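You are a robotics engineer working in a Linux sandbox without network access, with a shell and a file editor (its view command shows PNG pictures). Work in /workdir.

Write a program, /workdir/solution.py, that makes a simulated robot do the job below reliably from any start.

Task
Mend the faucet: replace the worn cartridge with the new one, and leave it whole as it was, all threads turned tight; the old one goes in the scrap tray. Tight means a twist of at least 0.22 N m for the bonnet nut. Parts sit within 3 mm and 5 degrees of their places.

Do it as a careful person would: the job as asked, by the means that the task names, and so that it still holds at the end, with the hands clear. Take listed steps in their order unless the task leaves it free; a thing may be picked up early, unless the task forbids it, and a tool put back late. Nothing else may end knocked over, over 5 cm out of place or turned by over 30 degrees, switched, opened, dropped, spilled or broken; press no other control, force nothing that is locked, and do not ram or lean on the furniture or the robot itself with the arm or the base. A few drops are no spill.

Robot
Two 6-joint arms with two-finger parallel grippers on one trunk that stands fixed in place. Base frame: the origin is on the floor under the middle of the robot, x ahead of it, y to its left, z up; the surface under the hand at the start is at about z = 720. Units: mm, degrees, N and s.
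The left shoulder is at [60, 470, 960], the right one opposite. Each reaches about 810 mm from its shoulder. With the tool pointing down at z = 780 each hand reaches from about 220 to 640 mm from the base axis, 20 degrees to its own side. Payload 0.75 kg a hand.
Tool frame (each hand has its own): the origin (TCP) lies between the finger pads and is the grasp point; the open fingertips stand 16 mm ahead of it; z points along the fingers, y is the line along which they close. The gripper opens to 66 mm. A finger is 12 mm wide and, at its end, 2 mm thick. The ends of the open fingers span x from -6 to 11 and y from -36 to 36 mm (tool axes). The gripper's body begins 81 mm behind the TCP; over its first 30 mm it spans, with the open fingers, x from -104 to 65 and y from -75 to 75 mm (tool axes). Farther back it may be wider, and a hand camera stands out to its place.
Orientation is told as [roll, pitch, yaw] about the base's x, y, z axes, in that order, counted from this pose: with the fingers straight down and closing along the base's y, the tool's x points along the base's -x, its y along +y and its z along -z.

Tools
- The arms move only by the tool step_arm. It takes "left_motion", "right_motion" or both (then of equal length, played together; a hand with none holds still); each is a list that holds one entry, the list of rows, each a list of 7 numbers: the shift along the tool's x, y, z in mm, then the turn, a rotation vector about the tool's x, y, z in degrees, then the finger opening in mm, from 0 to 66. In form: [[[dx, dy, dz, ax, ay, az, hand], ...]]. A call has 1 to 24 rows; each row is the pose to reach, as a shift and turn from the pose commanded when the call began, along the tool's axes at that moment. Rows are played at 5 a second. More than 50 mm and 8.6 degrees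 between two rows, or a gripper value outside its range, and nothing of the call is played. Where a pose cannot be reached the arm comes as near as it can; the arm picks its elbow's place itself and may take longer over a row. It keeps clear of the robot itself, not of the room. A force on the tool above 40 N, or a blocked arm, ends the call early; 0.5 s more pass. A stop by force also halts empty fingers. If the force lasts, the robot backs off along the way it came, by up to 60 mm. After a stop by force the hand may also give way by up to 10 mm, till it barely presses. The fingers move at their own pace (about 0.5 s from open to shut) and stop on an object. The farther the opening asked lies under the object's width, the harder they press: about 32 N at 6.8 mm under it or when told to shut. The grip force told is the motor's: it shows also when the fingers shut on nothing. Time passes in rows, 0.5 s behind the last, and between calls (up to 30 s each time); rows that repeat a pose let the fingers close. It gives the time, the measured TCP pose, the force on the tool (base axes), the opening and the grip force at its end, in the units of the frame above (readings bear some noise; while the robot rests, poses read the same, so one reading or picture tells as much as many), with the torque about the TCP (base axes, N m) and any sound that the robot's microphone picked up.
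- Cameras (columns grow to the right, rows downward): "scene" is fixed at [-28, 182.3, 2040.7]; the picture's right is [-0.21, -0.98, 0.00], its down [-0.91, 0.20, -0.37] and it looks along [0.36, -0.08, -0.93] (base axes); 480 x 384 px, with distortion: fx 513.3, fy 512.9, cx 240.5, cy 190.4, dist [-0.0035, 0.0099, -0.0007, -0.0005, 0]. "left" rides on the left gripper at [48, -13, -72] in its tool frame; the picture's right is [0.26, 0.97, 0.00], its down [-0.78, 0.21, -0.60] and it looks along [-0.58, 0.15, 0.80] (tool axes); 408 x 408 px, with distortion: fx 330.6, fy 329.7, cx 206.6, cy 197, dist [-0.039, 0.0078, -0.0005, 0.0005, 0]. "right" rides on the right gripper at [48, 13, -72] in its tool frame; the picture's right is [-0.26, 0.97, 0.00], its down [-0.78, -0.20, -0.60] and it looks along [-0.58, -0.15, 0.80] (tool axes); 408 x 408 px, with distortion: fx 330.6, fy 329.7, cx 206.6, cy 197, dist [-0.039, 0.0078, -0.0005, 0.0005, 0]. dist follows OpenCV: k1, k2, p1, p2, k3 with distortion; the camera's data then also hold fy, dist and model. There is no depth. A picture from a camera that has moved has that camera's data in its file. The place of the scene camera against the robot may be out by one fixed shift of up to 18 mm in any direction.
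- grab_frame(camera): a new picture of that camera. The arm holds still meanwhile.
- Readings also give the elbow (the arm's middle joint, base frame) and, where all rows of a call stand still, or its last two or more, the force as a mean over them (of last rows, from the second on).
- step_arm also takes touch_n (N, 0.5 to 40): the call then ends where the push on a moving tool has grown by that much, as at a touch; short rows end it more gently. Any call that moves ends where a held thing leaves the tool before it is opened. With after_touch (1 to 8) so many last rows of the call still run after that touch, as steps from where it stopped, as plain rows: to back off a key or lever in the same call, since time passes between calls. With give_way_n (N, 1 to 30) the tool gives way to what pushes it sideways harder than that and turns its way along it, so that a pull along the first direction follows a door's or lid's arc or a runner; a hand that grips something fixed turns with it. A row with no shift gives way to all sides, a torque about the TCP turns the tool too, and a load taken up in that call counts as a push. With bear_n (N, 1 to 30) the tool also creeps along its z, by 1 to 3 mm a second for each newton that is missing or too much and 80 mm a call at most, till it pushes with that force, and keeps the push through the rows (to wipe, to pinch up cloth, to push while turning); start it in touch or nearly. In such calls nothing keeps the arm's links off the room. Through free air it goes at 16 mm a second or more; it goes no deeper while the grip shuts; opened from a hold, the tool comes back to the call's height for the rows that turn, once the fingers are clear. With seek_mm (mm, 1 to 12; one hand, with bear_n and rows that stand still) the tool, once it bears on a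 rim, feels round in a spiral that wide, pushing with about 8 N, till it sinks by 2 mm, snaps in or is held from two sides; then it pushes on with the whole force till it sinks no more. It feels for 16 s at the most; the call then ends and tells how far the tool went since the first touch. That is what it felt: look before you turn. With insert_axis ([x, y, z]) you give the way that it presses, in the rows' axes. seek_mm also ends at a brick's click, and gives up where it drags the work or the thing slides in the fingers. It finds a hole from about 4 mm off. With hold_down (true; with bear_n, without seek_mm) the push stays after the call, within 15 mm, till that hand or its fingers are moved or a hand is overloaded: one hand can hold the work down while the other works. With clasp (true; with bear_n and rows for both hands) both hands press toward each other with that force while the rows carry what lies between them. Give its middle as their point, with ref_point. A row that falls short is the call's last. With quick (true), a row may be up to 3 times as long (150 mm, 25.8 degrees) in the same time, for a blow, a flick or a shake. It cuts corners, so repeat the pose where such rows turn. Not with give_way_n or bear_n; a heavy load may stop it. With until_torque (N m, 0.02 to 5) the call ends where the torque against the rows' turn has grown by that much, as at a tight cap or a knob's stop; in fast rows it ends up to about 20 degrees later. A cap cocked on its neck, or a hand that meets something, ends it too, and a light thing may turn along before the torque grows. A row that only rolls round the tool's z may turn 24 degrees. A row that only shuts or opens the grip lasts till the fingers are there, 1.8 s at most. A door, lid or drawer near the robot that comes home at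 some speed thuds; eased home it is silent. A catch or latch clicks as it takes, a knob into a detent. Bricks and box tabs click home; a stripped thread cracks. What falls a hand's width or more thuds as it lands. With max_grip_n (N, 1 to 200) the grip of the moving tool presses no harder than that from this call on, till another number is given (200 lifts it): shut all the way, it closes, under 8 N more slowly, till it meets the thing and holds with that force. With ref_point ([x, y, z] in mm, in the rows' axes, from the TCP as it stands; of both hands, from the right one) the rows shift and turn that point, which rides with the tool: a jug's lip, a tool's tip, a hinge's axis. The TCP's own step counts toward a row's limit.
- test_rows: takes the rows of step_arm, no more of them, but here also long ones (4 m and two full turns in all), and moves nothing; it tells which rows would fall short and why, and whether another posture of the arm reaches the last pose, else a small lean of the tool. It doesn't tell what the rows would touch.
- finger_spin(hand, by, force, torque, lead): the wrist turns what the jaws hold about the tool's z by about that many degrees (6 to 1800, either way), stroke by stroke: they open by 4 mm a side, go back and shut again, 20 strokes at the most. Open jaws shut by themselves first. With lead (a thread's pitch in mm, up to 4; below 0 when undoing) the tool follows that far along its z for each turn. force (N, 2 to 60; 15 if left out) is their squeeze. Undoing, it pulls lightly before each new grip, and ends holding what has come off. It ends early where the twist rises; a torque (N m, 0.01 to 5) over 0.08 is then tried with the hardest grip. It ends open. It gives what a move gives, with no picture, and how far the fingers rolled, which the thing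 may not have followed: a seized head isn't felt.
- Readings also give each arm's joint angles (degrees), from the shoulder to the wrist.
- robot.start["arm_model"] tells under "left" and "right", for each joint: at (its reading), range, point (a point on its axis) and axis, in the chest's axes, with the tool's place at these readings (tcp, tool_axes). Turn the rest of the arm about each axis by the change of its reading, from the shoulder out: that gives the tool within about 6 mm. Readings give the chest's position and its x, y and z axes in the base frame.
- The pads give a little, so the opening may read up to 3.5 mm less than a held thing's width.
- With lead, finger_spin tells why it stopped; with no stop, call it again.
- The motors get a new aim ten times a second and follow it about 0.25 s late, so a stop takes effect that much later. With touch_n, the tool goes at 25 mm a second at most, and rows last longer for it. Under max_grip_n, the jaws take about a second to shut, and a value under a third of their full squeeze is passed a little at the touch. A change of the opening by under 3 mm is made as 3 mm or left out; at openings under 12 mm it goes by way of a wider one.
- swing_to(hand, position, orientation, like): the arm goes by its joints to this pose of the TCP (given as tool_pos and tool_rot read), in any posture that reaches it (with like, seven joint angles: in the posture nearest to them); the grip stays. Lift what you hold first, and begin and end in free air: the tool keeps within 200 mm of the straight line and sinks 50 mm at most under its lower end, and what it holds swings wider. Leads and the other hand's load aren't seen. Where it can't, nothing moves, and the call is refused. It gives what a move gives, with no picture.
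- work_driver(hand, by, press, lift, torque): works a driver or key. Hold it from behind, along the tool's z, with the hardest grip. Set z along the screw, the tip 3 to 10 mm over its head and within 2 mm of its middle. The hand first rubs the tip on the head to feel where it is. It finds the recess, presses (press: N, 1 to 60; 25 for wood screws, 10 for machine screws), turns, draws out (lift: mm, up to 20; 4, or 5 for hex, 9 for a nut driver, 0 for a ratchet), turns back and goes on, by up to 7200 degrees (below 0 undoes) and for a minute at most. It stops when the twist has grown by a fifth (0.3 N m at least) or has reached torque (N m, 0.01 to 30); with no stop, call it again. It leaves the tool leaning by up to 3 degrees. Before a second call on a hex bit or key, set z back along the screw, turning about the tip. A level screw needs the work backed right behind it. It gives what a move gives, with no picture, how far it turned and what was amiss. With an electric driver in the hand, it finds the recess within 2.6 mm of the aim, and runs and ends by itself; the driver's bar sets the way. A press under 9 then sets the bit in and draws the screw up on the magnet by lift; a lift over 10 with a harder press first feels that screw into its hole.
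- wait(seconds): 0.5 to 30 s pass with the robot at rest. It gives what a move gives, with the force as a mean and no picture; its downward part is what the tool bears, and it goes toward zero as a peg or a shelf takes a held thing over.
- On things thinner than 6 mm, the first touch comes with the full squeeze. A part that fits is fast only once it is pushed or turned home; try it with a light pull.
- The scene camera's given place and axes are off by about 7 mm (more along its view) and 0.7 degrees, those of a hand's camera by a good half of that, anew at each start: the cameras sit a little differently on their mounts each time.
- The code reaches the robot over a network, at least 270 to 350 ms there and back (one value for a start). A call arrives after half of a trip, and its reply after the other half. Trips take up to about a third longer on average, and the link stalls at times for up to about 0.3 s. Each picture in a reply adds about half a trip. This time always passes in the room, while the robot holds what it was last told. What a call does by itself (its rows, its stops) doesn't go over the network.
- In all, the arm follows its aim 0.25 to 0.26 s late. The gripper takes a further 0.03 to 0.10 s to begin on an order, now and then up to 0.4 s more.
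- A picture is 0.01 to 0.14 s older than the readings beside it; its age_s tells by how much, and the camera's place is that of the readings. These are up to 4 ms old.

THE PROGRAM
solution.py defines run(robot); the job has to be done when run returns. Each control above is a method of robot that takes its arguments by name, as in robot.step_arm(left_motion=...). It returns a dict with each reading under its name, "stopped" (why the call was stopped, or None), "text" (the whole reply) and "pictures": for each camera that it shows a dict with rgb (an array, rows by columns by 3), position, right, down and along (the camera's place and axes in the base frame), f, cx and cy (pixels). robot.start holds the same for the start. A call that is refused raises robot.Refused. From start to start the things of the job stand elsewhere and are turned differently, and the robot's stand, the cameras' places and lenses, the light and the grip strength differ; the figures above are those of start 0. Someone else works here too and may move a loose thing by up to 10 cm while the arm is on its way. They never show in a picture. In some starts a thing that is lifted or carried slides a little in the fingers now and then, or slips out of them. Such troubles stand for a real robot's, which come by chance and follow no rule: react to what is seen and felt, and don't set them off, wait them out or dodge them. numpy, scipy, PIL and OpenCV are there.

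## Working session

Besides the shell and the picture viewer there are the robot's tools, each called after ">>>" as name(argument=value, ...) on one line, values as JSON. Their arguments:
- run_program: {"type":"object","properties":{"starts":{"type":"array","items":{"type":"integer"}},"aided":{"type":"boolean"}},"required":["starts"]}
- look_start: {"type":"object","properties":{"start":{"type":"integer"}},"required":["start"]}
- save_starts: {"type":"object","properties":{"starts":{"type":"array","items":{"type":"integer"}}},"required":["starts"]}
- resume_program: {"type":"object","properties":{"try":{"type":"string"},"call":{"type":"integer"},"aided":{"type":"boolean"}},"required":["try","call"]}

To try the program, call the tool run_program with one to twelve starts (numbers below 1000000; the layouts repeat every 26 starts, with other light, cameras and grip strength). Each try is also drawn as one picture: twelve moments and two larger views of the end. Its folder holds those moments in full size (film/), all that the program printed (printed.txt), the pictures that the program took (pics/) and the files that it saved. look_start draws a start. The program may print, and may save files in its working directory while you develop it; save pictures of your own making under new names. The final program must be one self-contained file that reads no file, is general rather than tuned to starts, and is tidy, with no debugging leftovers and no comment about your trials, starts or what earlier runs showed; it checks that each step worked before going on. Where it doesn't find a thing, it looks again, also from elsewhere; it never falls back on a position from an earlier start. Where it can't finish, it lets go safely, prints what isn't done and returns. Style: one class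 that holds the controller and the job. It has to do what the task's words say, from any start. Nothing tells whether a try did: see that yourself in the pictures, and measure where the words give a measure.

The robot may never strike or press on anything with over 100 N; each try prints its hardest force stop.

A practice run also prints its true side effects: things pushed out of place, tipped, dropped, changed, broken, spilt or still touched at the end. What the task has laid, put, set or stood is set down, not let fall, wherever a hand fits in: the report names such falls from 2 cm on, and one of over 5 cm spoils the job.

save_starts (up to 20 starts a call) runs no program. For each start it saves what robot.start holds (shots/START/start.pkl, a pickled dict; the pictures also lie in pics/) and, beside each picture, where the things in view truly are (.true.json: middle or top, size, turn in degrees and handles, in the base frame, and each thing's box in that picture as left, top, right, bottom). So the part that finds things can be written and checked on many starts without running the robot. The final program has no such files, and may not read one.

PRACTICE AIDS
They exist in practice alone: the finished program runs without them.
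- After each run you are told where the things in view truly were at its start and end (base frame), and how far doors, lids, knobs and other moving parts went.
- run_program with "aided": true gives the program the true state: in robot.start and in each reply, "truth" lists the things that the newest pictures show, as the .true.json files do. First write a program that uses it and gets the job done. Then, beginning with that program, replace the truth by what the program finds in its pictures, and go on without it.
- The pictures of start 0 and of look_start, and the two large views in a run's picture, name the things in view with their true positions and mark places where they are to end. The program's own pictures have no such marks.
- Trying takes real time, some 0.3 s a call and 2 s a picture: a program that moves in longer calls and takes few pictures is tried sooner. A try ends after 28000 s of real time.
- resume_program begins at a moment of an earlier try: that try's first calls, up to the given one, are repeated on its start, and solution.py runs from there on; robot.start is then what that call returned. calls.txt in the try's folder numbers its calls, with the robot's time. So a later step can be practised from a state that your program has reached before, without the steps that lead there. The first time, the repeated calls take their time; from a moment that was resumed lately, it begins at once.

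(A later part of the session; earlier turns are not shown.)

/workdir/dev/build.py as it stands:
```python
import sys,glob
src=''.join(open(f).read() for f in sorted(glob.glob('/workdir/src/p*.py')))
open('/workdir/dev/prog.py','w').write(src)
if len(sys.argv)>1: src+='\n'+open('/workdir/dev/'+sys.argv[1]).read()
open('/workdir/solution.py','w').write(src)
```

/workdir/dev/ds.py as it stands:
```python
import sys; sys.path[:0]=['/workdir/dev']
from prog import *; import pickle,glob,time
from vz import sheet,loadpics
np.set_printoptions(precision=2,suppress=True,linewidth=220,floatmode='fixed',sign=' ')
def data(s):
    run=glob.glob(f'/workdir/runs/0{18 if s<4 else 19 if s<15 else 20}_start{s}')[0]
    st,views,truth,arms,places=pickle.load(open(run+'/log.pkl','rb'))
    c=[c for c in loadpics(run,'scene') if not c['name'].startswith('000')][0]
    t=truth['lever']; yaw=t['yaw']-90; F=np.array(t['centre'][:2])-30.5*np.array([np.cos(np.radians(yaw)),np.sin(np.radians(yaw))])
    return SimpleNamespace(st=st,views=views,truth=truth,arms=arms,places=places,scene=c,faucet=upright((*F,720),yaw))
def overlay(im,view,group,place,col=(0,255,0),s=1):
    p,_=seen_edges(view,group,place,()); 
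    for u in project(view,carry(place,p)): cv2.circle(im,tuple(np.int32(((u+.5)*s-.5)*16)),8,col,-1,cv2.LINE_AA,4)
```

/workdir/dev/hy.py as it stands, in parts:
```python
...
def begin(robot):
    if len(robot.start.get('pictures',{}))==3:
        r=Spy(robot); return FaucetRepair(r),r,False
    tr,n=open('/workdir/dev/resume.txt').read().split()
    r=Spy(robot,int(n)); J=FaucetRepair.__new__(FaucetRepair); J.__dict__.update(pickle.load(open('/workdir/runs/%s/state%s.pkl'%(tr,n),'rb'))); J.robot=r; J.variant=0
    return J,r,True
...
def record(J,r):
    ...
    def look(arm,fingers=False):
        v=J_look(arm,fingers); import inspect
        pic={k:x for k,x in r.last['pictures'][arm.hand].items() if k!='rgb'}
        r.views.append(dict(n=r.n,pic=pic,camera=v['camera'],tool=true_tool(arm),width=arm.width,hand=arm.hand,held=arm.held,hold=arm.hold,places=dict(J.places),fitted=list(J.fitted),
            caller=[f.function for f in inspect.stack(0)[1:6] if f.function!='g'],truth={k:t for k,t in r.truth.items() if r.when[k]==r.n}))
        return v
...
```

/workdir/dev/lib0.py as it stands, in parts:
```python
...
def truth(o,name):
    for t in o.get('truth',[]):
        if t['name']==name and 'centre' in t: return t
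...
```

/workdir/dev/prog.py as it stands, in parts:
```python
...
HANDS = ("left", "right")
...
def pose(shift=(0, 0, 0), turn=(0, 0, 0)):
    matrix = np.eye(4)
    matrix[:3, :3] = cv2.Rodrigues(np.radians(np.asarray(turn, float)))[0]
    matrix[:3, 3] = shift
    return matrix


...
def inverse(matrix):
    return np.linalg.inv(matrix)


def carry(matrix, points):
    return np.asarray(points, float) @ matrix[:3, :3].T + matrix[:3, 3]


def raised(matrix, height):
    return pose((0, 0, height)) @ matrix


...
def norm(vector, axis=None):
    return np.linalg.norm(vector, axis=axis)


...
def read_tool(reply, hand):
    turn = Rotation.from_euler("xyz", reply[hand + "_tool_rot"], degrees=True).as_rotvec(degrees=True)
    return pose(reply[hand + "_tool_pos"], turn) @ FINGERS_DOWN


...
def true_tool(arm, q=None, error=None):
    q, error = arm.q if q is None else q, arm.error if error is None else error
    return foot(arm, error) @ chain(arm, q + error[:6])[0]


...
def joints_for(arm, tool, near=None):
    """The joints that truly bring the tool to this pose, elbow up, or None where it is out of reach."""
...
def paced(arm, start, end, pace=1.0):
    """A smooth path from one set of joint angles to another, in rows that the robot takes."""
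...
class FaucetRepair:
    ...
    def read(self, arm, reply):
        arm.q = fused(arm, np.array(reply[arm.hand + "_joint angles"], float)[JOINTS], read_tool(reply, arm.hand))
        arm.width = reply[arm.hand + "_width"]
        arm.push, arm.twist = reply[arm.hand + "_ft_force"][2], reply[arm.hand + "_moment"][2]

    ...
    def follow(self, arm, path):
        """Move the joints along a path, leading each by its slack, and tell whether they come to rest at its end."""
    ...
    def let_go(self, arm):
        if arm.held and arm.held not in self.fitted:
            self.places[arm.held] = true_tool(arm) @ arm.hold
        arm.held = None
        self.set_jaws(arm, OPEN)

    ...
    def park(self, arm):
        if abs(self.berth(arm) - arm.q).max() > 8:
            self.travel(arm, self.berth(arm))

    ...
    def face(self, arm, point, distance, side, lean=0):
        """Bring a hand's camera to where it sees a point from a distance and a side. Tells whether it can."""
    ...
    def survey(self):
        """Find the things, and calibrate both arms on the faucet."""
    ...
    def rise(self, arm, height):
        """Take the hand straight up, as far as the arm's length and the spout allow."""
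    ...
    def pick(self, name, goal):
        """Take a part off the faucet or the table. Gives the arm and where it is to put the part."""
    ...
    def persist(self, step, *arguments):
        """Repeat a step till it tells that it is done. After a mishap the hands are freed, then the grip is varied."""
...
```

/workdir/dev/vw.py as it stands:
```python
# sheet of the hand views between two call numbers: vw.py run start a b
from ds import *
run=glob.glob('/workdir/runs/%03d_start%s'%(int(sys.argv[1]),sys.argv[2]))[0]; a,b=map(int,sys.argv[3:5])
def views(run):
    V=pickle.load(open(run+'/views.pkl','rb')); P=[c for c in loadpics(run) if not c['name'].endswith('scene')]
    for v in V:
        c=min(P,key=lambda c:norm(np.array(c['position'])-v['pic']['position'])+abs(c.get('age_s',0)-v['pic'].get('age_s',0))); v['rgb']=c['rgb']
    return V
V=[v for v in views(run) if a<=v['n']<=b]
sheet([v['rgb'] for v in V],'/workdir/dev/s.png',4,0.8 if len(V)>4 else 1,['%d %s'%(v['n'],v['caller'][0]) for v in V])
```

>>> run_program(starts=[109,8,9,10,11,12,13,14,15,16,17,18], aided=true)

```text
start 109: the program ran to its end; ended at 751 s after 381 calls; force stops 0; side effects: none; picture: runs/034_start109/film.png
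truly, at the start (base frame, mm): new cartridge middle [395.0, -177.0, 758.0], turned 148.0 degrees; trim dome middle [420.0, -50.0, 856.0], turned -90.0 degrees; faucet lever middle [389.0, -50.0, 892.0], turned -90.0 degrees; scrap tray top [410.0, -340.0, 724.0], turned -90.0 degrees; scrap tray middle [410.0, -340.0, 734.0], turned -90.0 degrees
truly, at the end (base frame, mm): new cartridge middle [418.0, -50.0, 853.0], turned -90.0 degrees; trim dome middle [420.0, -50.0, 856.0], turned -54.0 degrees; faucet lever middle [389.0, -50.0, 892.0], turned -90.0 degrees; worn cartridge middle [417.0, -339.0, 763.0], turned -70.0 degrees; scrap tray top [410.0, -340.0, 724.0], turned -90.0 degrees; scrap tray middle [410.0, -340.0, 734.0], turned -90.0 degrees
[381] The faucet is mended, and the worn cartridge is in the scrap tray.

start 8: the program ran to its end; ended at 376 s after 168 calls; force stops 0; side effects: none; picture: runs/034_start8/film.png
truly, at the start (base frame, mm): new cartridge middle [348.0, -219.0, 758.0], turned -145.0 degrees; trim dome middle [420.0, 50.0, 856.0], turned -90.0 degrees; faucet lever middle [389.0, 50.0, 892.0], turned -90.0 degrees; scrap tray top [428.0, -105.0, 724.0], turned 160.0 degrees; scrap tray middle [428.0, -105.0, 734.0], turned 160.0 degrees
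truly, at the end (base frame, mm): new cartridge middle [348.0, -219.0, 758.0], turned -145.0 degrees; bonnet nut middle [344.0, 349.0, 731.0], turned -15.0 degrees; faucet lever middle [469.0, 262.0, 739.0], turned -118.0 degrees; worn cartridge middle [401.0, 55.0, 875.0], turned -94.0 degrees; scrap tray top [428.0, -105.0, 724.0], turned 160.0 degrees
[163] Mishap: the worn cartridge has slipped out of the fingers
[166] Mishap: neither arm can bring the worn cartridge to the tray
[166] Mishap: neither arm can bring the worn cartridge to the tray
[166] Mishap: neither arm can bring the worn cartridge to the tray
[166] Mishap: neither arm can bring the worn cartridge to the tray
[166] Mishap: neither arm can bring the worn cartridge to the tray
[166] Mishap: neither arm can bring the worn cartridge to the tray
[166] Mishap: neither arm can bring the worn cartridge to the tray
[166] Mishap: neither arm can bring the worn cartridge to the tray
[166] Mishap: neither arm can bring the worn cartridge to the tray
[166] Not done: the worn cartridge is not brought to the tray.
[166] Not done: the new cartridge is not brought to the faucet.
[166] Not done: the bonnet nut is not brought to the faucet.
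[166] Not done: the dome is not brought to the faucet.
[166] Not done: the lever is not brought to the faucet.

start 9: the program ran to its end; ended at 908 s after 438 calls; force stops 1, the hardest at 40 N; side effects: none; picture: runs/034_start9/film.png
truly, at the start (base frame, mm): new cartridge middle [329.0, -97.0, 758.0], turned -73.0 degrees; trim dome middle [420.0, 50.0, 856.0], turned -90.0 degrees; faucet lever middle [389.0, 50.0, 892.0], turned -90.0 degrees; scrap tray top [468.0, -92.0, 724.0], turned 178.0 degrees; scrap tray middle [468.0, -92.0, 734.0], turned 178.0 degrees
truly, at the end (base frame, mm): trim dome middle [420.0, 50.0, 856.0], turned -99.0 degrees; faucet lever middle [389.0, 50.0, 892.0], turned -90.0 degrees; worn cartridge middle [472.0, -94.0, 763.0], turned -48.0 degrees; scrap tray top [468.0, -92.0, 724.0], turned 178.0 degrees
[438] The faucet is mended, and the worn cartridge is in the scrap tray.

start 10: the program ran to its end; ended at 807 s after 397 calls; force stops 0; side effects: none; picture: runs/034_start10/film.png
truly, at the start (base frame, mm): new cartridge middle [454.0, 21.0, 758.0], turned -160.0 degrees; trim dome middle [403.0, 120.0, 856.0], turned -45.0 degrees; faucet lever middle [381.0, 98.0, 892.0], turned -45.0 degrees; scrap tray top [601.0, -92.0, 724.0], turned -45.0 degrees; faucet leaflet middle [587.0, 395.0, 853.0], turned -28.0 degrees; scrap tray middle [601.0, -92.0, 734.0], turned -45.0 degrees
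truly, at the end (base frame, mm): trim dome middle [403.0, 120.0, 856.0], turned -58.0 degrees; faucet lever middle [381.0, 99.0, 892.0], turned -45.0 degrees; worn cartridge middle [577.0, -83.0, 763.0], turned -54.0 degrees; scrap tray top [601.0, -92.0, 724.0], turned -45.0 degrees; faucet leaflet middle [587.0, 395.0, 853.0], turned -28.0 degrees
[397] The faucet is mended, and the worn cartridge is in the scrap tray.

start 11: the program ran to its end; ended at 826 s after 417 calls; force stops 0; side effects: none; picture: runs/034_start11/film.png
truly, at the start (base frame, mm): new cartridge middle [264.0, 71.0, 758.0], turned -70.0 degrees; trim dome middle [403.0, 120.0, 856.0], turned -45.0 degrees; faucet lever middle [381.0, 98.0, 892.0], turned -45.0 degrees; scrap tray top [601.0, -92.0, 724.0], turned -45.0 degrees; scrap tray middle [601.0, -92.0, 734.0], turned -45.0 degrees; faucet leaflet middle [637.0, 337.0, 853.0], turned -41.0 degrees
truly, at the end (base frame, mm): trim dome middle [403.0, 120.0, 856.0], turned -36.0 degrees; faucet lever middle [381.0, 98.0, 892.0], turned -45.0 degrees; worn cartridge middle [605.0, -100.0, 763.0], turned 36.0 degrees; scrap tray top [601.0, -92.0, 724.0], turned -45.0 degrees
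[417] The faucet is mended, and the worn cartridge is in the scrap tray.

start 12: the program ran to its end; ended at 822 s after 397 calls; force stops 0; side effects: none; picture: runs/034_start12/film.png
truly, at the start (base frame, mm): new cartridge middle [330.0, 126.0, 758.0], turned -162.0 degrees; trim dome middle [470.0, 100.0, 856.0], turned -90.0 degrees; faucet lever middle [439.0, 100.0, 892.0], turned -90.0 degrees; scrap tray top [454.0, -89.0, 724.0], turned 155.0 degrees; scrap tray middle [454.0, -89.0, 734.0], turned 155.0 degrees
truly, at the end (base frame, mm): trim dome middle [470.0, 100.0, 856.0], turned -90.0 degrees; faucet lever middle [439.0, 100.0, 892.0], turned -90.0 degrees; worn cartridge middle [453.0, -86.0, 763.0], turned -46.0 degrees; scrap tray top [454.0, -89.0, 724.0], turned 155.0 degrees
[397] The faucet is mended, and the worn cartridge is in the scrap tray.

start 13: the program ran to its end; ended at 129 s after 50 calls; force stops 0; side effects: faucet lever on the floor; picture: runs/034_start13/film.png
truly, at the start (base frame, mm): new cartridge middle [281.0, 122.0, 758.0], turned 164.0 degrees; trim dome middle [403.0, 191.0, 856.0], turned -45.0 degrees; faucet lever middle [381.0, 169.0, 892.0], turned -45.0 degrees; scrap tray top [514.0, -64.0, 724.0], turned 16.0 degrees; scrap tray middle [514.0, -64.0, 734.0], turned 16.0 degrees; faucet leaflet middle [656.0, 348.0, 853.0], turned -25.0 degrees
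truly, at the end (base frame, mm): new cartridge middle [281.0, 122.0, 758.0], turned 164.0 degrees; trim dome middle [403.0, 191.0, 856.0], turned -45.0 degrees; faucet lever middle [612.0, -267.0, 14.0], turned -99.0 degrees; worn cartridge middle [402.0, 190.0, 853.0], turned -45.0 degrees; scrap tray top [514.0, -64.0, 724.0], turned 16.0 degrees
[45] Mishap: the lever has slipped out of the fingers
[46] JUMP lever 45 [405.0, -314.0, 85.0] -> [612.0, -267.0, 14.0] tilt 175
[48] Mishap: neither arm can bring the lever to the table
[48] Mishap: neither arm can bring the lever to the table
[48] Mishap: neither arm can bring the lever to the table
[48] Mishap: neither arm can bring the lever to the table
[48] Mishap: neither arm can bring the lever to the table
[48] Mishap: neither arm can bring the lever to the table
[48] Mishap: neither arm can bring the lever to the table
[48] Mishap: neither arm can bring the lever to the table
[48] Mishap: neither arm can bring the lever to the table
[48] Not done: the lever is not brought to the table.
[48] Not done: the dome is not brought to the table.
[48] Not done: the bonnet nut is not brought to the table.
[48] Not done: the worn cartridge is not brought to the tray.
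[48] Not done: the new cartridge is not brought to the faucet.
[48] Not done: the bonnet nut is not brought to the faucet.
[48] Not done: the dome is not brought to the faucet.
[48] Not done: the lever is not brought to the faucet.

start 14: the program ran to its end; ended at 1262 s after 643 calls; force stops 0; side effects: none; picture: runs/034_start14/film.png
truly, at the start (base frame, mm): new cartridge middle [352.0, -69.0, 758.0], turned -129.0 degrees; trim dome middle [520.0, 150.0, 856.0], turned -90.0 degrees; faucet lever middle [489.0, 150.0, 892.0], turned -90.0 degrees; scrap tray top [510.0, -140.0, 724.0], turned -90.0 degrees; scrap tray middle [510.0, -140.0, 734.0], turned -90.0 degrees
truly, at the end (base frame, mm): 
[377] Mishap: the dome has slipped out of the fingers
[392] Mishap: the dome is not seen in the fingers
[417] Mishap: the dome is not seen in the fingers
[442] Mishap: the dome is not seen in the fingers
[497] Mishap: the dome is not seen in the fingers
[524] Mishap: the dome is not seen in the fingers
[551] Mishap: the dome is not seen in the fingers
[575] Mishap: the dome is not seen in the fingers
[599] Mishap: the dome is not seen in the fingers
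[625] Mishap: the dome is not seen in the fingers
[625] Not done: the dome is not brought to the faucet.
[625] Not done: the lever is not brought to the faucet.

start 15: the program ran to its end; ended at 830 s after 406 calls; force stops 0; side effects: none; picture: runs/034_start15/film.png
truly, at the start (base frame, mm): new cartridge middle [428.0, 8.0, 758.0], turned -117.0 degrees; trim dome middle [474.0, 191.0, 856.0], turned -45.0 degrees; faucet lever middle [452.0, 169.0, 892.0], turned -45.0 degrees; scrap tray top [576.0, -49.0, 724.0], turned 38.0 degrees; scrap tray middle [576.0, -49.0, 734.0], turned 38.0 degrees; faucet leaflet middle [700.0, 358.0, 853.0], turned -31.0 degrees
truly, at the end (base frame, mm): trim dome middle [474.0, 191.0, 856.0], turned -68.0 degrees; faucet lever middle [452.0, 169.0, 892.0], turned -45.0 degrees; worn cartridge middle [554.0, -68.0, 763.0], turned 39.0 degrees; scrap tray top [576.0, -50.0, 724.0], turned 38.0 degrees
[406] The faucet is mended, and the worn cartridge is in the scrap tray.

start 16: the program ran to its end; ended at 916 s after 448 calls; force stops 0; side effects: none; picture: runs/034_start16/film.png
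truly, at the start (base frame, mm): new cartridge middle [578.0, 89.0, 758.0], turned -58.0 degrees; trim dome middle [403.0, 120.0, 856.0], turned -45.0 degrees; faucet lever middle [381.0, 98.0, 892.0], turned -45.0 degrees; scrap tray top [601.0, -92.0, 724.0], turned -45.0 degrees; faucet leaflet middle [641.0, 292.0, 853.0], turned -31.0 degrees
truly, at the end (base frame, mm): trim dome middle [403.0, 120.0, 856.0], turned -57.0 degrees; faucet lever middle [381.0, 98.0, 892.0], turned -45.0 degrees; worn cartridge middle [595.0, -104.0, 763.0], turned -56.0 degrees; scrap tray top [601.0, -92.0, 724.0], turned -45.0 degrees
[448] The faucet is mended, and the worn cartridge is in the scrap tray.

start 17: the program ran to its end; ended at 916 s after 442 calls; force stops 0; side effects: none; picture: runs/034_start17/film.png
truly, at the start (base frame, mm): new cartridge middle [529.0, -51.0, 758.0], turned -147.0 degrees; trim dome middle [420.0, 50.0, 856.0], turned -90.0 degrees; faucet lever middle [389.0, 50.0, 892.0], turned -90.0 degrees; scrap tray top [313.0, -153.0, 724.0], turned -17.0 degrees; scrap tray middle [313.0, -153.0, 734.0], turned -17.0 degrees
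truly, at the end (base frame, mm): trim dome middle [420.0, 50.0, 856.0], turned -100.0 degrees; faucet lever middle [389.0, 50.0, 892.0], turned -90.0 degrees; worn cartridge middle [319.0, -156.0, 763.0], turned -39.0 degrees; scrap tray top [313.0, -153.0, 724.0], turned -17.0 degrees
[442] The faucet is mended, and the worn cartridge is in the scrap tray.

start 18: the program ran to its end; ended at 926 s after 444 calls; force stops 1, the hardest at 40 N; side effects: none; picture: runs/034_start18/film.png
truly, at the start (base frame, mm): new cartridge middle [417.0, -48.0, 758.0], turned -73.0 degrees; trim dome middle [403.0, 120.0, 856.0], turned -45.0 degrees; faucet lever middle [381.0, 98.0, 892.0], turned -45.0 degrees; scrap tray top [601.0, -92.0, 724.0], turned -45.0 degrees; scrap tray middle [601.0, -92.0, 734.0], turned -45.0 degrees
truly, at the end (base frame, mm): trim dome middle [403.0, 120.0, 856.0], turned -127.0 degrees; faucet lever middle [381.0, 99.0, 892.0], turned -46.0 degrees; worn cartridge middle [580.0, -76.0, 763.0], turned -54.0 degrees
[263] Mishap: the new cartridge has slipped out of the fingers
[444] The faucet is mended, and the worn cartridge is in the scrap tray.
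```

```bash
cd /workdir; cat > dev/sl.py <<'E'
# sl.py run start part a b : truth of a part against the tool
import sys,glob,pickle,numpy as np
np.set_printoptions(precision=0,suppress=True,linewidth=220,floatmode='fixed',sign=' ')
run=glob.glob('/workdir/runs/%03d_start%s'%(int(sys.argv[1]),sys.argv[2]))[0]; a,b=int(sys.argv[4]),int(sys.argv[5])
h='left'
for n,k,kw,o in pickle.load(open(run+'/log.pkl','rb')):
    h=kw.get('hand') or kw.get('camera') or ('left' if 'left_motion' in kw else 'right')
    if a<=n<=b:
        t=[t for t in o.get('truth',[]) if sys.argv[3] in t['name'] and 'centre' in t]; t=t and (np.array(t[0]['centre']),t[0]['yaw'],t[0]['tilt'])
        if k=='grab_frame': print(n,'grab',t); continue
        m=kw.get(h+'_motion')
        print(n,'t%.1f'%o['t'],k[:5],h[0],(len(m[0]),np.array(m[0][-1])) if m else '','p',np.array(o[h+'_tool_pos']),'w',o[h+'_width'],'f',o[h+'_finger_force'],t,[l[:110] for l in o['text'].split('\n') if 'heard' in l or 'stopped' in l])
E
python dev/sl.py 34 8 worn 155 166; echo; python dev/sl.py 34 13 lever 33 48; echo; python dev/sl.py 34 14 dome 368 380; echo; python dev/sl.py 34 18 'new' 255 268
```

```text
155 t331.1 step_ l (2, array([-0., -0., -5., -0.,  0., -0.,  0.])) p [ 418.   50.  898.] w 8.9 f 33.1 (array([ 418.,   51.,  866.]), -90.0, 2) []
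156 t332.4 step_ l (2, array([-0., -0., -5., -0.,  0., -0.,  0.])) p [ 418.   50.  905.] w 8.9 f 33.1 (array([ 417.,   51.,  873.]), -90.0, 2) []
157 t333.6 step_ l (2, array([-0., -0., -5., -0.,  0., -0.,  0.])) p [ 418.   50.  910.] w 8.9 f 33.2 (array([ 417.,   50.,  877.]), -90.0, 2) []
158 t334.9 step_ l (2, array([-0., -0., -5., -0.,  0., -0.,  0.])) p [ 418.   50.  914.] w 8.9 f 33.2 (array([ 417.,   50.,  882.]), -90.0, 2) []
159 t336.2 step_ l (2, array([-0., -0., -5., -0.,  0., -0.,  0.])) p [ 420.   49.  923.] w 8.9 f 33.0 (array([ 419.,   49.,  891.]), -90.0, 3) []
160 t337.2 swing l  p [ 420.   49.  924.] w 8.9 f 32.9 (array([ 419.,   49.,  891.]), -90.0, 3) []
161 t339.1 step_ l (5, array([-1.,  1., -7.,  1., -1., -0.,  0.])) p [ 421.   50.  931.] w 8.9 f 33.3 (array([ 413.,   50.,  883.]), -90.0, 12) []
162 grab (array([ 413.,   50.,  883.]), -90.0, 12)
163 t345.2 step_ l (21, array([ 80., -37.,  19.,  -5.,  -4.,  91.,   0.])) p [ 396.   35.  925.] w 0.0 f 25.3 (array([ 401.,   55.,  875.]), -94.0, 43) ['stopped in row 7 (left hand): the held thing left the tool; the commanded pose is now the measured one']
164 t346.9 step_ l (2, array([  0.,   0.,   0.,   0.,   0.,   0.,  66.])) p [ 396.   35.  925.] w 66.0 f 0.0 (array([ 401.,   55.,  875.]), -94.0, 43) []
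165 t347.9 swing l  p [ 396.   36.  926.] w 66.0 f 0.1 (array([ 401.,   55.,  875.]), -94.0, 43) []
166 t350.4 step_ l (8, array([ -2.,   2., -45.,  -0.,   0.,  -0.,  66.])) p [ 395.   36.  972.] w 66.0 f 0.0 (array([ 401.,   55.,  875.]), -94.0, 43) []

33 t90.8 step_ l (6, array([-0.,  0., 22., -0., -0., -0., 66.])) p [ 403.  191.  895.] w 66.0 f 0.1 (array([ 381.,  169.,  892.]), -45.0, 0) []
34 t92.7 step_ l (2, array([ 0.,  0.,  0.,  0.,  0.,  0.,  0.])) p [ 403.  191.  895.] w 43.0 f 32.5 (array([ 381.,  169.,  892.]), -45.0, 0) []
35 t94.0 step_ l (2, array([ 0., -0., -5.,  0.,  0.,  0.,  0.])) p [ 402.  191.  895.] w 43.0 f 32.9 (array([ 381.,  169.,  892.]), -45.0, 0) []
36 t95.3 step_ l (2, array([ 0., -0., -5.,  0.,  0.,  0.,  0.])) p [ 402.  191.  898.] w 43.0 f 33.4 (array([ 381.,  169.,  895.]), -45.0, 0) ['heard: pop']
37 t96.5 step_ l (2, array([ 0., -0., -5.,  0.,  0.,  0.,  0.])) p [ 402.  191.  901.] w 43.0 f 32.6 (array([ 381.,  169.,  898.]), -45.0, 1) []
38 t97.8 step_ l (2, array([ 0., -0., -5.,  0.,  0.,  0.,  0.])) p [ 402.  191.  904.] w 43.0 f 32.6 (array([ 381.,  169.,  900.]), -45.0, 1) []
39 t99.0 step_ l (2, array([ 0., -0., -5.,  0.,  0.,  0.,  0.])) p [ 402.  191.  907.] w 43.0 f 33.7 (array([ 381.,  169.,  904.]), -45.0, 1) []
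40 t100.2 step_ l (2, array([ 0., -0., -5.,  0.,  0.,  0.,  0.])) p [ 402.  191.  912.] w 43.0 f 33.2 (array([ 381.,  170.,  909.]), -45.0, 1) []
41 t101.5 step_ l (2, array([ 0., -0., -5.,  0.,  0.,  0.,  0.])) p [ 402.  191.  917.] w 43.0 f 33.5 (array([ 380.,  170.,  914.]), -45.0, 1) []
42 t102.5 swing l  p [ 402.  191.  917.] w 43.0 f 33.1 (array([ 381.,  170.,  914.]), -45.0, 1) []
43 t104.4 step_ l (5, array([-0., -1., -8.,  2.,  0., -0.,  0.])) p [ 403.  191.  922.] w 43.0 f 33.1 (array([ 381.,  169.,  919.]), -45.0, 0) []
44 grab (array([ 381.,  169.,  919.]), -45.0, 0)
45 t107.1 step_ l (5, array([  0.,  -0., -46.,  -0.,   0.,   0.,   0.])) p [ 402.  192.  972.] w 0.0 f 25.6 (array([ 405., -314.,   85.]), 60.0, 56) ['heard: thud, thud', 'stopped in row 4 (left hand): the held thing left the tool; the commanded pose is now the measured one']
46 t108.8 step_ l (2, array([  0.,   0.,   0.,   0.,   0.,   0.,  66.])) p [ 401.  192.  971.] w 66.0 f 0.1 (array([ 612., -267.,   14.]), -99.0, 175) []
47 t109.9 swing l  p [ 402.  191.  971.] w 66.0 f 0.0 (array([ 612., -267.,   14.]), -99.0, 175) []
48 t112.3 step_ l (8, array([  0.,  -0., -45.,   0.,   0.,   0.,  66.])) p [  401.   192.  1017.] w 66.0 f 0.1 (array([ 612., -267.,   14.]), -99.0, 175) []

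368 t755.2 step_ l (17, array([132.,  34.,  15.,   0.,   0., -68.,  66.])) p [ 544.  425.  892.] w 65.9 f 0.1 (array([ 544.,  424.,  736.]), -96.0, 0) []
369 t757.4 step_ l (7, array([-2., -2., 95.,  0.,  0.,  0., 66.])) p [ 543.  425.  797.] w 65.9 f 0.1 (array([ 544.,  424.,  736.]), -96.0, 0) []
370 grab (array([ 544.,  424.,  736.]), -96.0, 0)
371 t760.1 step_ l (7, array([-1., -1., 28.,  0.,  0.,  0., 66.])) p [ 544.  425.  769.] w 65.9 f 0.1 (array([ 544.,  424.,  736.]), -96.0, 0) []
372 t762.2 step_ l (6, array([-1., -1., 22.,  0.,  0.,  0., 66.])) p [ 546.  425.  747.] w 65.9 f 0.1 (array([ 544.,  424.,  736.]), -96.0, 0) []
373 t763.8 step_ l (4, array([ 0.,  0., -1., -0.,  0., -0., 66.])) p [ 545.  424.  747.] w 65.9 f 0.0 (array([ 544.,  424.,  736.]), -96.0, 0) []
374 t765.2 step_ l (2, array([ 0.,  0.,  0.,  0.,  0.,  0.,  0.])) p [ 544.  425.  747.] w 55.4 f 33.2 (array([ 544.,  424.,  736.]), -96.0, 0) []
375 t767.4 step_ l (7, array([  1.,   1., -30.,  -0.,   0.,  -0.,   0.])) p [ 545.  425.  780.] w 55.4 f 32.9 (array([ 544.,  424.,  769.]), -96.0, 0) []
376 grab (array([ 544.,  425.,  769.]), -96.0, 0)
377 t770.3 step_ l (10, array([   5.,    4., -193.,   -0.,   -0.,   -0.,    0.])) p [ 554.  427.  920.] w 0.0 f 25.5 (array([ 600.,  454.,  738.]), -3.0, 177) ['stopped in row 5 (left hand): the held thing left the tool; the commanded pose is now the measured one']
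378 t771.9 step_ l (2, array([  0.,   0.,   0.,   0.,   0.,   0.,  66.])) p [ 554.  426.  919.] w 65.6 f 0.1 (array([ 600.,  455.,  736.]), -2.0, 180) []
379 t772.9 swing l  p [ 553.  426.  919.] w 65.6 f 0.1 (array([ 600.,  455.,  736.]), -2.0, 180) []
380 t775.4 step_ l (8, array([  1.,   1., -45.,  -0.,   0.,  -0.,  66.])) p [ 553.  427.  967.] w 65.6 f 0.0 (array([ 600.,  455.,  736.]), -2.0, 180) []

255 t547.6 step_ l (15, array([-100., -113.,   17.,    1.,    0.,   59.,   66.])) p [  360.   368.  1049.] w 65.7 f 0.1 (array([286.,  -4., 759.]), 90.0, 0) []
256 t551.5 step_ l (15, array([-167.,  -73.,   64.,    1.,   -0.,   59.,   66.])) p [ 381.  183.  992.] w 65.7 f 0.0 (array([286.,  -4., 759.]), 90.0, 0) []
257 t555.4 step_ l (15, array([-207.,    3.,  106.,    1.,   -1.,   59.,   66.])) p [ 277.    0.  892.] w 65.7 f 0.1 (array([286.,  -4., 759.]), 90.0, 0) []
258 t557.3 step_ l (5, array([ 3., -1., 51.,  0.,  0., -0., 66.])) p [280.  -0. 838.] w 65.7 f 0.2 (array([286.,  -4., 759.]), 90.0, 0) []
259 grab (array([286.,  -4., 759.]), 90.0, 0)
260 t560.4 step_ l (7, array([  5.,   2.,  29.,   0.,   0.,   0.,  66.])) p [284.  -4. 810.] w 65.7 f 0.1 (array([286.,  -4., 759.]), 90.0, 0) []
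261 t562.5 step_ l (6, array([ 1., -1., 22.,  0.,  0., -0., 66.])) p [284.  -2. 787.] w 65.7 f 0.0 (array([286.,  -4., 759.]), 90.0, 0) []
262 t564.3 step_ l (2, array([ 0.,  0.,  0.,  0.,  0.,  0.,  0.])) p [284.  -2. 787.] w 9.0 f 31.0 (array([286.,  -4., 759.]), 90.0, 0) []
263 t566.5 step_ l (7, array([ -2.,   1., -29.,   0.,  -0.,   0.,   0.])) p [284.  -3. 819.] w 0.0 f 21.4 (array([287.,  -9., 759.]), 90.0, 0) ['stopped in row 6 (left hand): the held thing left the tool; the commanded pose is now the measured one']
264 t568.2 step_ l (2, array([  0.,   0.,   0.,   0.,   0.,   0.,  66.])) p [284.  -4. 819.] w 65.7 f 0.0 (array([287.,  -9., 759.]), 90.0, 0) []
265 t569.3 swing l  p [283.  -4. 819.] w 65.7 f 0.0 (array([287.,  -9., 759.]), 90.0, 0) []
266 t571.7 step_ l (8, array([ -2.,   1., -45.,  -0.,  -0.,   0.,  66.])) p [284.  -5. 865.] w 65.7 f 0.1 (array([287.,  -9., 759.]), 90.0, 0) []
267 t573.6 step_ l (5, array([ 2., -1., 25.,  0., -0.,  0., 66.])) p [285.  -4. 838.] w 65.7 f 0.0 (array([287.,  -9., 759.]), 90.0, 0) []
268 grab (array([287.,  -9., 759.]), 90.0, 0)
```

```bash
cd /workdir; cat > dev/sv.py <<'E'
# slides of held parts in the fingers
from ds import *
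KEY=dict(lever='lever',dome='dome',nut='nut',worn='worn',new='new c')
for run in sorted(sum([glob.glob('/workdir/runs/%03d_*'%int(a)) for a in sys.argv[1:]],[])):
    L=pickle.load(open(run+'/log.pkl','rb')); prev={}; out=[]
    for n,k,kw,o in L:
        if k=='grab_frame': continue
        for h in HANDS:
            T=read_tool(o,h); near=None
            if o[h+'_finger_force']>15:
                c=[(norm(np.array(t['centre'])-T[:3,3]),t) for t in o.get('truth',[]) if 'centre' in t and 'tray' not in t['name'] and 'leaf' not in t['name']]
                if h in prev: c=[x for x in c if x[1]['name']==prev[h][0]]
                else:
                    w=o[h+'_width']; nm='cartridge' if w<15 else 'lever' if w<46 else 'nut' if w<52.5 else 'dome'
                    c=[x for x in c if nm in x[1]['name']]
                if c:
                    t=min(c,key=lambda x:x[0])[1]; loc=carry(inverse(T),t['centre'])
                    if h in prev and norm(loc-prev[h][1])>3.5 and (loc-prev[h][1])[2]>2.5: out.append('%d %s %s w%.0f tilt%d'%(n,t['name'][:8],np.int32(np.round(loc-prev[h][1])),o[h+'_width'],t['tilt']))
                    prev[h]=(t['name'],loc)
            else: prev.pop(h,None)
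    print(run[14:],'; '.join(out))
E
python dev/sv.py 31 34; sed -n '/worn/,$p' runs/034_start8/trace.txt | cut -c1-190 | head -12;  python dev/vw.py 34 8 145 166
```

```text
031_start0 284 new cart [ 4  1  4] w9 tilt0
031_start1 
031_start2 342 bonnet n [ 3 -1  6] w50 tilt61
031_start3 206 worn car [ 1  1  4] w9 tilt1; 256 worn car [ 1 -2  5] w9 tilt1; 290 worn car [ 1 -2  3] w9 tilt1
031_start6 
031_start7 80 trim dom [ 0 -3  3] w56 tilt0
034_start10 375 faucet l [-7 -3  3] w43 tilt1; 376 faucet l [-2 -7  3] w43 tilt1
034_start109 
034_start11 217 worn car [ 0  1  4] w9 tilt15
034_start12 
034_start13 45 faucet l [ 340 -339  885] w0 tilt56
034_start14 232 new cart [ 0  6  5] w9 tilt2; 377 trim dom [-50  26 170] w0 tilt177
034_start15 
034_start16 
034_start17 
034_start18 263 new cart [  1   3  32] w0 tilt0; 275 new cart [-3  2  4] w9 tilt0
034_start8 161 worn car [  8   0  15] w9 tilt12; 163 worn car [-2 17  4] w0 tilt43
034_start9 
=== state 143 ('worn', 'tray')
 143-143 t308 plan  ('worn', 'tray') left tool [ 417.69   46.84  883.50] tilt 0 -> [267.52  -2.64   0.00]
 146-146 t316 gauge  worn 0.1 | est-true [-2.76 -3.15 -0.20] yaw 180/-180 tilt 0/0
 148-149 t324 grip l w 8.9 hold [  0.09   0.00 -71.11  -0.11  -0.12 180.00]
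 149-160 t337 draw l 36 True
 161-162 t339 check_hold l w 8.9 hold [   1.83   -0.30  -85.39   18.48   -0.79 -175.03] | est-true [-2.27 -3.24 -0.06] yaw -176/-180 tilt 12/12
   >> 163 step_arm stopped in row 7 (left hand): the held thing left the tool; the commanded pose is now the measured one ['stopped in row 7 (left hand): the held thing left the tool; the co
Mishap: the worn cartridge has slipped out of the fingers
 163-166 t350 free_hands  
=== state 166 ('worn', 'tray')
 166-166 plan RAISES neither arm can bring the worn cartridge to the tray
Mishap: neither arm can bring the worn cartridge to the tray
```

```bash
cd /workdir; cat > dev/x6.py <<'E'
exec(open('/workdir/dev/hy.py').read())
def run(robot):
    import builtins
    out=open('trace.txt','w'); P=builtins.print
    globals()['print']=lambda *a,**k: P(*a,file=out,flush=True)
    J,r,resumed=begin(robot); r.arms=J.arms; record(J,r)
    rng=np.random.default_rng(int(abs(robot.start['left_tool_pos'][0])*10+abs(robot.start['right_tool_pos'][1])*1000)); scenes=[]
    def drop(name,goal,h):
        arm,_=J.pick(name,goal)
        q=joints_for(arm,raised(true_tool(arm),h),arm.q)
        if q is not None: J.follow(arm,[x for leg in paced(arm,arm.q,q) for x in leg])
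        t=true_tool(arm); q=joints_for(arm,t@pose(rng.normal(0,3,3),rng.normal(0,5,3)),arm.q)
        if q is not None: J.follow(arm,[x for leg in paced(arm,arm.q,q) for x in leg])
        at=true_tool(arm)@arm.hold; J.let_go(arm); J.rise(arm,45); J.places.pop(name)
        for a in J.arms: J.park(a)
        r.grab_frame(camera='scene'); t=r.truth[name]
        scenes.append(dict(n=r.n,name=name,at=at,pic=r.last['pictures']['scene'],truth=dict(r.truth),places=dict(J.places),fitted=list(J.fitted)))
        P(name,'from',np.int32(at[:3,3]),'->',np.int32(t['centre']),'tilt',t['tilt'],'d %.0f'%norm(t['centre'][:2]-at[:2,3]))
        c=np.array(t['centre'])
        if c[2]>700:
            a=min(J.arms,key=lambda a:norm(a.shoulder-c))
            for d,s in ((230,0),(200,80),(160,-80)):
                if J.face(a,c,d,s): J.look(a); r.views[-1]['lost']=name
        return c[2]>720+100
    try:
        J.survey()
        for a in J.arms: J.park(a)
        high=rng.random()<0.6
        blocked=False
        for name in ('lever','dome','nut'):
            if high and not blocked: blocked=drop(name,'table',rng.uniform(5,45))
            elif not blocked: J.persist(J.bring,name,'table')
        if not blocked: drop('worn','table',rng.uniform(0,45))
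        for name in ('new',)+(() if high else ('nut','dome','lever')):
            drop(name,'table',rng.uniform(20,90))
    except Exception: P(traceback.format_exc()[-200:])
    pickle.dump(r.views,open('views.pkl','wb')); pickle.dump((scenes,J.arms,robot.start),open('scenes.pkl','wb'))
E
python dev/build.py x6.py; python - <<'E'
import pickle
L=pickle.load(open('/workdir/runs/034_start14/log.pkl','rb'))
print([t for t in L[380][3]['truth'] if 'dome' in t['name']])
L=pickle.load(open('/workdir/runs/034_start8/log.pkl','rb'))
print([t for t in L[165][3]['truth'] if 'worn' in t['name']])
E
```

```text
[{'name': 'trim dome', 'centre': [600.0, 455.0, 736.0], 'size': [57.0, 56.0, 32.0], 'yaw': -2.0, 'tilt': 180, 'foot_top_z': [720.0, 752.0]}]
[{'name': 'worn cartridge', 'centre': [401.0, 55.0, 875.0], 'size': [35.0, 38.0, 77.0], 'yaw': -94.0, 'tilt': 43, 'foot_top_z': [831.0, 919.0]}]
```

>>> run_program(starts=[19,20,21,22,23,24,25,26,27,28,29,30], aided=true)

```text
start 19: the program ran to its end; ended at 268 s after 113 calls; force stops 0; side effects: none; picture: runs/035_start19/film.png
truly, at the start (base frame, mm): new cartridge middle [307.0, -8.0, 758.0], turned 52.0 degrees; trim dome middle [403.0, 120.0, 856.0], turned -45.0 degrees; faucet lever middle [381.0, 98.0, 892.0], turned -45.0 degrees; scrap tray top [480.0, -78.0, 724.0], turned -140.0 degrees; scrap tray middle [480.0, -78.0, 734.0], turned -140.0 degrees; faucet leaflet middle [606.0, 391.0, 853.0], turned -49.0 degrees
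truly, at the end (base frame, mm): new cartridge middle [263.0, 72.0, 739.0], turned 32.0 degrees; trim dome middle [403.0, 120.0, 857.0], turned -35.0 degrees; faucet lever middle [135.0, -146.0, 62.0], turned 156.0 degrees; worn cartridge middle [402.0, 119.0, 853.0], turned -45.0 degrees; scrap tray top [480.0, -78.0, 724.0], turned -140.0 degrees; faucet leaflet middle [606.0, 391.0, 853.0], turned -49.0 degrees
lever from [ 406  132  931] -> [ 135 -146   62] tilt 90 d 389
dome from [ 406  124  942] -> [ 403  120  857] tilt 0 d 5
new from [ 309   22  817] -> [ 263   72  739] tilt 90 d 68

start 20: the program ran to its end; ended at 606 s after 286 calls; force stops 0; side effects: faucet worn was dropped, not set down; picture: runs/035_start20/film.png
truly, at the start (base frame, mm): new cartridge middle [350.0, 32.0, 758.0], turned 79.0 degrees; trim dome middle [403.0, 120.0, 856.0], turned -45.0 degrees; faucet lever middle [381.0, 98.0, 892.0], turned -45.0 degrees; scrap tray top [601.0, -92.0, 724.0], turned -45.0 degrees; faucet leaflet middle [664.0, 250.0, 853.0], turned -51.0 degrees
truly, at the end (base frame, mm): new cartridge middle [337.0, 36.0, 759.0], turned 61.0 degrees; bonnet nut middle [261.0, 476.0, 731.0], turned -179.0 degrees; trim dome middle [420.0, 472.0, 736.0], turned 7.0 degrees; faucet lever middle [301.0, 179.0, 734.0], turned 152.0 degrees; worn cartridge middle [413.0, 410.0, 737.0], turned 131.0 degrees; scrap tray top [601.0, -92.0, 724.0], turned -45.0 degrees
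worn from [ 408  121  903] -> [ 407  415  738] tilt 90 d 293
new from [ 359   39  803] -> [ 337   36  759] tilt 0 d 23
nut from [ 296  475  788] -> [ 261  476  731] tilt 180 d 36
dome from [ 372  450  800] -> [ 420  472  736] tilt 0 d 52
lever from [ 331  301  787] -> [ 301  179  734] tilt 175 d 126

start 21: the program ran to its end; ended at 226 s after 88 calls; force stops 0; side effects: none; picture: runs/035_start21/film.png
truly, at the start (base frame, mm): new cartridge middle [348.0, -58.0, 758.0], turned -48.0 degrees; trim dome middle [520.0, 150.0, 856.0], turned -90.0 degrees; faucet lever middle [489.0, 150.0, 892.0], turned -90.0 degrees; scrap tray top [491.0, -31.0, 724.0], turned -174.0 degrees; scrap tray middle [491.0, -31.0, 734.0], turned -174.0 degrees
truly, at the end (base frame, mm): new cartridge middle [355.0, 9.0, 739.0], turned -11.0 degrees; trim dome middle [520.0, 150.0, 856.0], turned -90.0 degrees; faucet lever middle [490.0, 151.0, 893.0], turned -92.0 degrees; scrap tray middle [491.0, -31.0, 734.0], turned -174.0 degrees
lever from [ 519  148  914] -> [ 490  151  893] tilt 0 d 29
new from [341 -52 778] -> [ 355    9  739] tilt 90 d 63

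start 22: the program ran to its end; ended at 276 s after 119 calls; force stops 0; side effects: none; picture: runs/035_start22/film.png
truly, at the start (base frame, mm): new cartridge middle [547.0, 65.0, 758.0], turned -45.0 degrees; trim dome middle [420.0, 50.0, 856.0], turned -90.0 degrees; faucet lever middle [389.0, 50.0, 892.0], turned -90.0 degrees; scrap tray top [304.0, -133.0, 724.0], turned -63.0 degrees; scrap tray middle [304.0, -133.0, 734.0], turned -63.0 degrees
truly, at the end (base frame, mm): new cartridge middle [536.0, 51.0, 759.0], turned -50.0 degrees; trim dome middle [420.0, 50.0, 857.0], turned -91.0 degrees; faucet lever middle [636.0, 260.0, 734.0], turned -66.0 degrees; worn cartridge middle [419.0, 50.0, 853.0], turned -90.0 degrees; scrap tray top [304.0, -133.0, 724.0], turned -63.0 degrees; faucet leaflet middle [763.0, -52.0, 853.0], turned -80.0 degrees; scrap tray middle [304.0, -133.0, 734.0], turned -63.0 degrees
lever from [ 410   42  937] -> [ 636  260  734] tilt 175 d 313
dome from [ 403   35  914] -> [ 420   50  857] tilt 0 d 22
new from [ 525   36  787] -> [ 536   51  759] tilt 0 d 18

start 23: the program ran to its end; ended at 648 s after 294 calls; force stops 0; side effects: faucet worn was dropped, not set down; picture: runs/035_start23/film.png
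truly, at the start (base frame, mm): new cartridge middle [454.0, -36.0, 758.0], turned 39.0 degrees; trim dome middle [474.0, 120.0, 856.0], turned -45.0 degrees; faucet lever middle [452.0, 98.0, 892.0], turned -45.0 degrees; scrap tray top [573.0, -115.0, 724.0], turned 62.0 degrees; scrap tray middle [573.0, -115.0, 734.0], turned 62.0 degrees
truly, at the end (base frame, mm): new cartridge middle [513.0, -25.0, 738.0], turned -89.0 degrees; bonnet nut middle [445.0, 475.0, 731.0], turned -139.0 degrees; trim dome middle [518.0, 226.0, 736.0], turned 136.0 degrees; faucet lever middle [359.0, 377.0, 734.0], turned 79.0 degrees; worn cartridge middle [643.0, 51.0, 759.0], turned -43.0 degrees; scrap tray top [573.0, -115.0, 724.0], turned 62.0 degrees; faucet leaflet middle [784.0, 332.0, 853.0], turned -42.0 degrees
worn from [ 464  114  900] -> [ 643   51  759] tilt 0 d 190
new from [451 -55 773] -> [513 -25 738] tilt 90 d 69
nut from [ 381  443  811] -> [ 445  475  731] tilt 180 d 71
dome from [ 499  348  806] -> [ 518  226  736] tilt 180 d 124
lever from [ 382  308  835] -> [ 359  377  734] tilt 175 d 73

start 24: the program ran to its end; ended at 277 s after 115 calls; force stops 0; side effects: none; picture: runs/035_start24/film.png
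truly, at the start (base frame, mm): new cartridge middle [503.0, 22.0, 758.0], turned 110.0 degrees; trim dome middle [403.0, 120.0, 856.0], turned -45.0 degrees; faucet lever middle [381.0, 98.0, 892.0], turned -45.0 degrees; scrap tray top [601.0, -92.0, 724.0], turned -45.0 degrees; faucet leaflet middle [609.0, 323.0, 853.0], turned -65.0 degrees; scrap tray middle [601.0, -92.0, 734.0], turned -45.0 degrees
truly, at the end (base frame, mm): new cartridge middle [598.0, 16.0, 739.0], turned -61.0 degrees; trim dome middle [403.0, 120.0, 857.0], turned -47.0 degrees; faucet lever middle [241.0, -62.0, 56.0], turned -67.0 degrees; worn cartridge middle [402.0, 119.0, 853.0], turned -45.0 degrees; scrap tray top [601.0, -92.0, 724.0], turned -45.0 degrees; scrap tray middle [601.0, -92.0, 734.0], turned -45.0 degrees; faucet leaflet middle [609.0, 323.0, 853.0], turned -65.0 degrees
lever from [ 409  127  930] -> [241 -62  56] tilt 180 d 254
dome from [ 407  126  938] -> [ 403  120  857] tilt 0 d 8
new from [ 516   24  805] -> [ 598   16  739] tilt 90 d 82

start 25: the program ran to its end; ended at 634 s after 287 calls; force stops 0; side effects: faucet worn was dropped, not set down; picture: runs/035_start25/film.png
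truly, at the start (base frame, mm): new cartridge middle [413.0, 52.0, 758.0], turned 25.0 degrees; trim dome middle [520.0, 150.0, 856.0], turned -90.0 degrees; faucet lever middle [489.0, 150.0, 892.0], turned -90.0 degrees; scrap tray top [510.0, -140.0, 724.0], turned -90.0 degrees; scrap tray middle [510.0, -140.0, 734.0], turned -90.0 degrees
truly, at the end (base frame, mm): new cartridge middle [414.0, 52.0, 759.0], turned 25.0 degrees; bonnet nut middle [365.0, 319.0, 731.0], turned 17.0 degrees; trim dome middle [389.0, 244.0, 736.0], turned -136.0 degrees; faucet lever middle [472.0, 422.0, 739.0], turned -96.0 degrees; worn cartridge middle [721.0, 179.0, 759.0], turned -70.0 degrees; scrap tray top [510.0, -140.0, 724.0], turned -90.0 degrees
worn from [ 518  167  878] -> [ 721  179  759] tilt 0 d 203
new from [ 417   64  776] -> [ 414   52  759] tilt 0 d 13
nut from [ 349  333  771] -> [ 365  319  731] tilt 180 d 21
dome from [ 345  207  776] -> [ 389  244  736] tilt 0 d 57
lever from [ 536  432  778] -> [ 472  422  739] tilt 0 d 65

start 26: the program ran to its end; ended at 697 s after 311 calls; force stops 0; side effects: faucet worn was dropped, not set down; picture: runs/035_start26/film.png
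truly, at the start (base frame, mm): new cartridge middle [472.0, 15.0, 758.0], turned 68.0 degrees; trim dome middle [403.0, 120.0, 856.0], turned -45.0 degrees; faucet lever middle [381.0, 98.0, 892.0], turned -45.0 degrees; scrap tray top [529.0, -123.0, 724.0], turned 45.0 degrees; scrap tray middle [529.0, -123.0, 734.0], turned 45.0 degrees; faucet leaflet middle [621.0, 336.0, 853.0], turned -64.0 degrees
truly, at the end (base frame, mm): new cartridge middle [476.0, -46.0, 736.0], turned -1.0 degrees; bonnet nut middle [410.0, 381.0, 731.0], turned -148.0 degrees; trim dome middle [527.0, 241.0, 736.0], turned -150.0 degrees; faucet lever middle [192.0, 334.0, 734.0], turned 72.0 degrees; worn cartridge middle [436.0, 335.0, 739.0], turned -17.0 degrees; scrap tray top [529.0, -123.0, 724.0], turned 45.0 degrees
worn from [ 403  118  895] -> [ 434  339  739] tilt 90 d 222
new from [ 472    6  790] -> [476 -46 736] tilt 90 d 52
nut from [ 401  381  794] -> [ 410  381  731] tilt 180 d 8
dome from [ 481  289  838] -> [ 527  241  736] tilt 0 d 66
lever from [ 330  337  826] -> [ 192  334  734] tilt 175 d 138

start 27: the program ran to its end; ended at 675 s after 311 calls; force stops 0; side effects: faucet worn was dropped, not set down; picture: runs/035_start27/film.png
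truly, at the start (base frame, mm): new cartridge middle [480.0, 8.0, 758.0], turned -52.0 degrees; trim dome middle [403.0, 120.0, 856.0], turned -45.0 degrees; faucet lever middle [381.0, 98.0, 892.0], turned -45.0 degrees; scrap tray top [513.0, -129.0, 724.0], turned -70.0 degrees; faucet leaflet middle [708.0, 318.0, 853.0], turned -57.0 degrees; scrap tray middle [513.0, -129.0, 734.0], turned -70.0 degrees
truly, at the end (base frame, mm): 
worn from [ 405  117  891] -> [434 -30 736] tilt 90 d 150
new from [ 517    1  775] -> [490 -51 738] tilt 90 d 59
nut from [ 339  256  777] -> [ 309  276  731] tilt 180 d 36
dome from [ 455  333  812] -> [ 450  272  736] tilt 0 d 62
lever from [ 347  342  772] -> [ 318  361  788] tilt 13 d 35

start 28: the program ran to its end; ended at 310 s after 130 calls; force stops 0; side effects: none; picture: runs/035_start28/film.png
truly, at the start (base frame, mm): new cartridge middle [474.0, 20.0, 758.0], turned 44.0 degrees; trim dome middle [520.0, 150.0, 856.0], turned -90.0 degrees; faucet lever middle [489.0, 150.0, 892.0], turned -90.0 degrees; scrap tray top [510.0, -140.0, 724.0], turned -90.0 degrees; scrap tray middle [510.0, -140.0, 734.0], turned -90.0 degrees
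truly, at the end (base frame, mm): new cartridge middle [415.0, 14.0, 737.0], turned -125.0 degrees; trim dome middle [520.0, 150.0, 857.0], turned -88.0 degrees; faucet lever middle [415.0, -43.0, 736.0], turned 113.0 degrees; worn cartridge middle [519.0, 150.0, 853.0], turned -90.0 degrees; scrap tray middle [510.0, -140.0, 734.0], turned -90.0 degrees; faucet leaflet middle [797.0, 127.0, 853.0], turned -92.0 degrees
lever from [ 517  148  906] -> [416 -43 737] tilt 90 d 216
dome from [ 516  146  905] -> [ 520  150  857] tilt 0 d 5
new from [ 473    4  774] -> [ 415   14  737] tilt 90 d 59

start 29: the program ran to its end; ended at 112 s after 46 calls; force stops 0; side effects: faucet lever on the floor; picture: runs/035_start29/film.png
truly, at the start (base frame, mm): new cartridge middle [335.0, -27.0, 758.0], turned -76.0 degrees; trim dome middle [403.0, 120.0, 856.0], turned -45.0 degrees; faucet lever middle [381.0, 98.0, 892.0], turned -45.0 degrees; scrap tray top [542.0, -99.0, 724.0], turned 151.0 degrees; scrap tray middle [542.0, -99.0, 734.0], turned 151.0 degrees
truly, at the end (base frame, mm): new cartridge middle [369.0, -128.0, 759.0], turned -106.0 degrees; trim dome middle [403.0, 120.0, 856.0], turned -45.0 degrees; faucet lever middle [545.0, -22.0, 31.0], turned -73.0 degrees; worn cartridge middle [402.0, 119.0, 853.0], turned -45.0 degrees; scrap tray top [542.0, -99.0, 724.0], turned 151.0 degrees; scrap tray middle [542.0, -99.0, 734.0], turned 151.0 degrees; faucet leaflet middle [610.0, 411.0, 853.0], turned -47.0 degrees
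se(arm)
    ~~~~~~~~~^^^^^
  File "solution.py", line 791, in lose
    raise RuntimeError("the %s has slipped out of the fingers" % NAMES[name])
RuntimeError: the lever has slipped out of the fingers

start 30: the program ran to its end; ended at 180 s after 74 calls; force stops 0; side effects: none; picture: runs/035_start30/film.png
truly, at the start (base frame, mm): new cartridge middle [295.0, 37.0, 758.0], turned 145.0 degrees; trim dome middle [420.0, 50.0, 856.0], turned -90.0 degrees; faucet lever middle [389.0, 50.0, 892.0], turned -90.0 degrees; scrap tray top [410.0, -240.0, 724.0], turned -90.0 degrees; scrap tray middle [410.0, -240.0, 734.0], turned -90.0 degrees
truly, at the end (base frame, mm): new cartridge middle [260.0, 109.0, 737.0], turned -155.0 degrees; trim dome middle [420.0, 50.0, 856.0], turned -90.0 degrees; faucet lever middle [390.0, 51.0, 893.0], turned -92.0 degrees; scrap tray top [410.0, -240.0, 724.0], turned -90.0 degrees
lever from [ 430   57  923] -> [ 390   51  893] tilt 0 d 41
new from [ 294   49  838] -> [ 260  109  737] tilt 90 d 68
```

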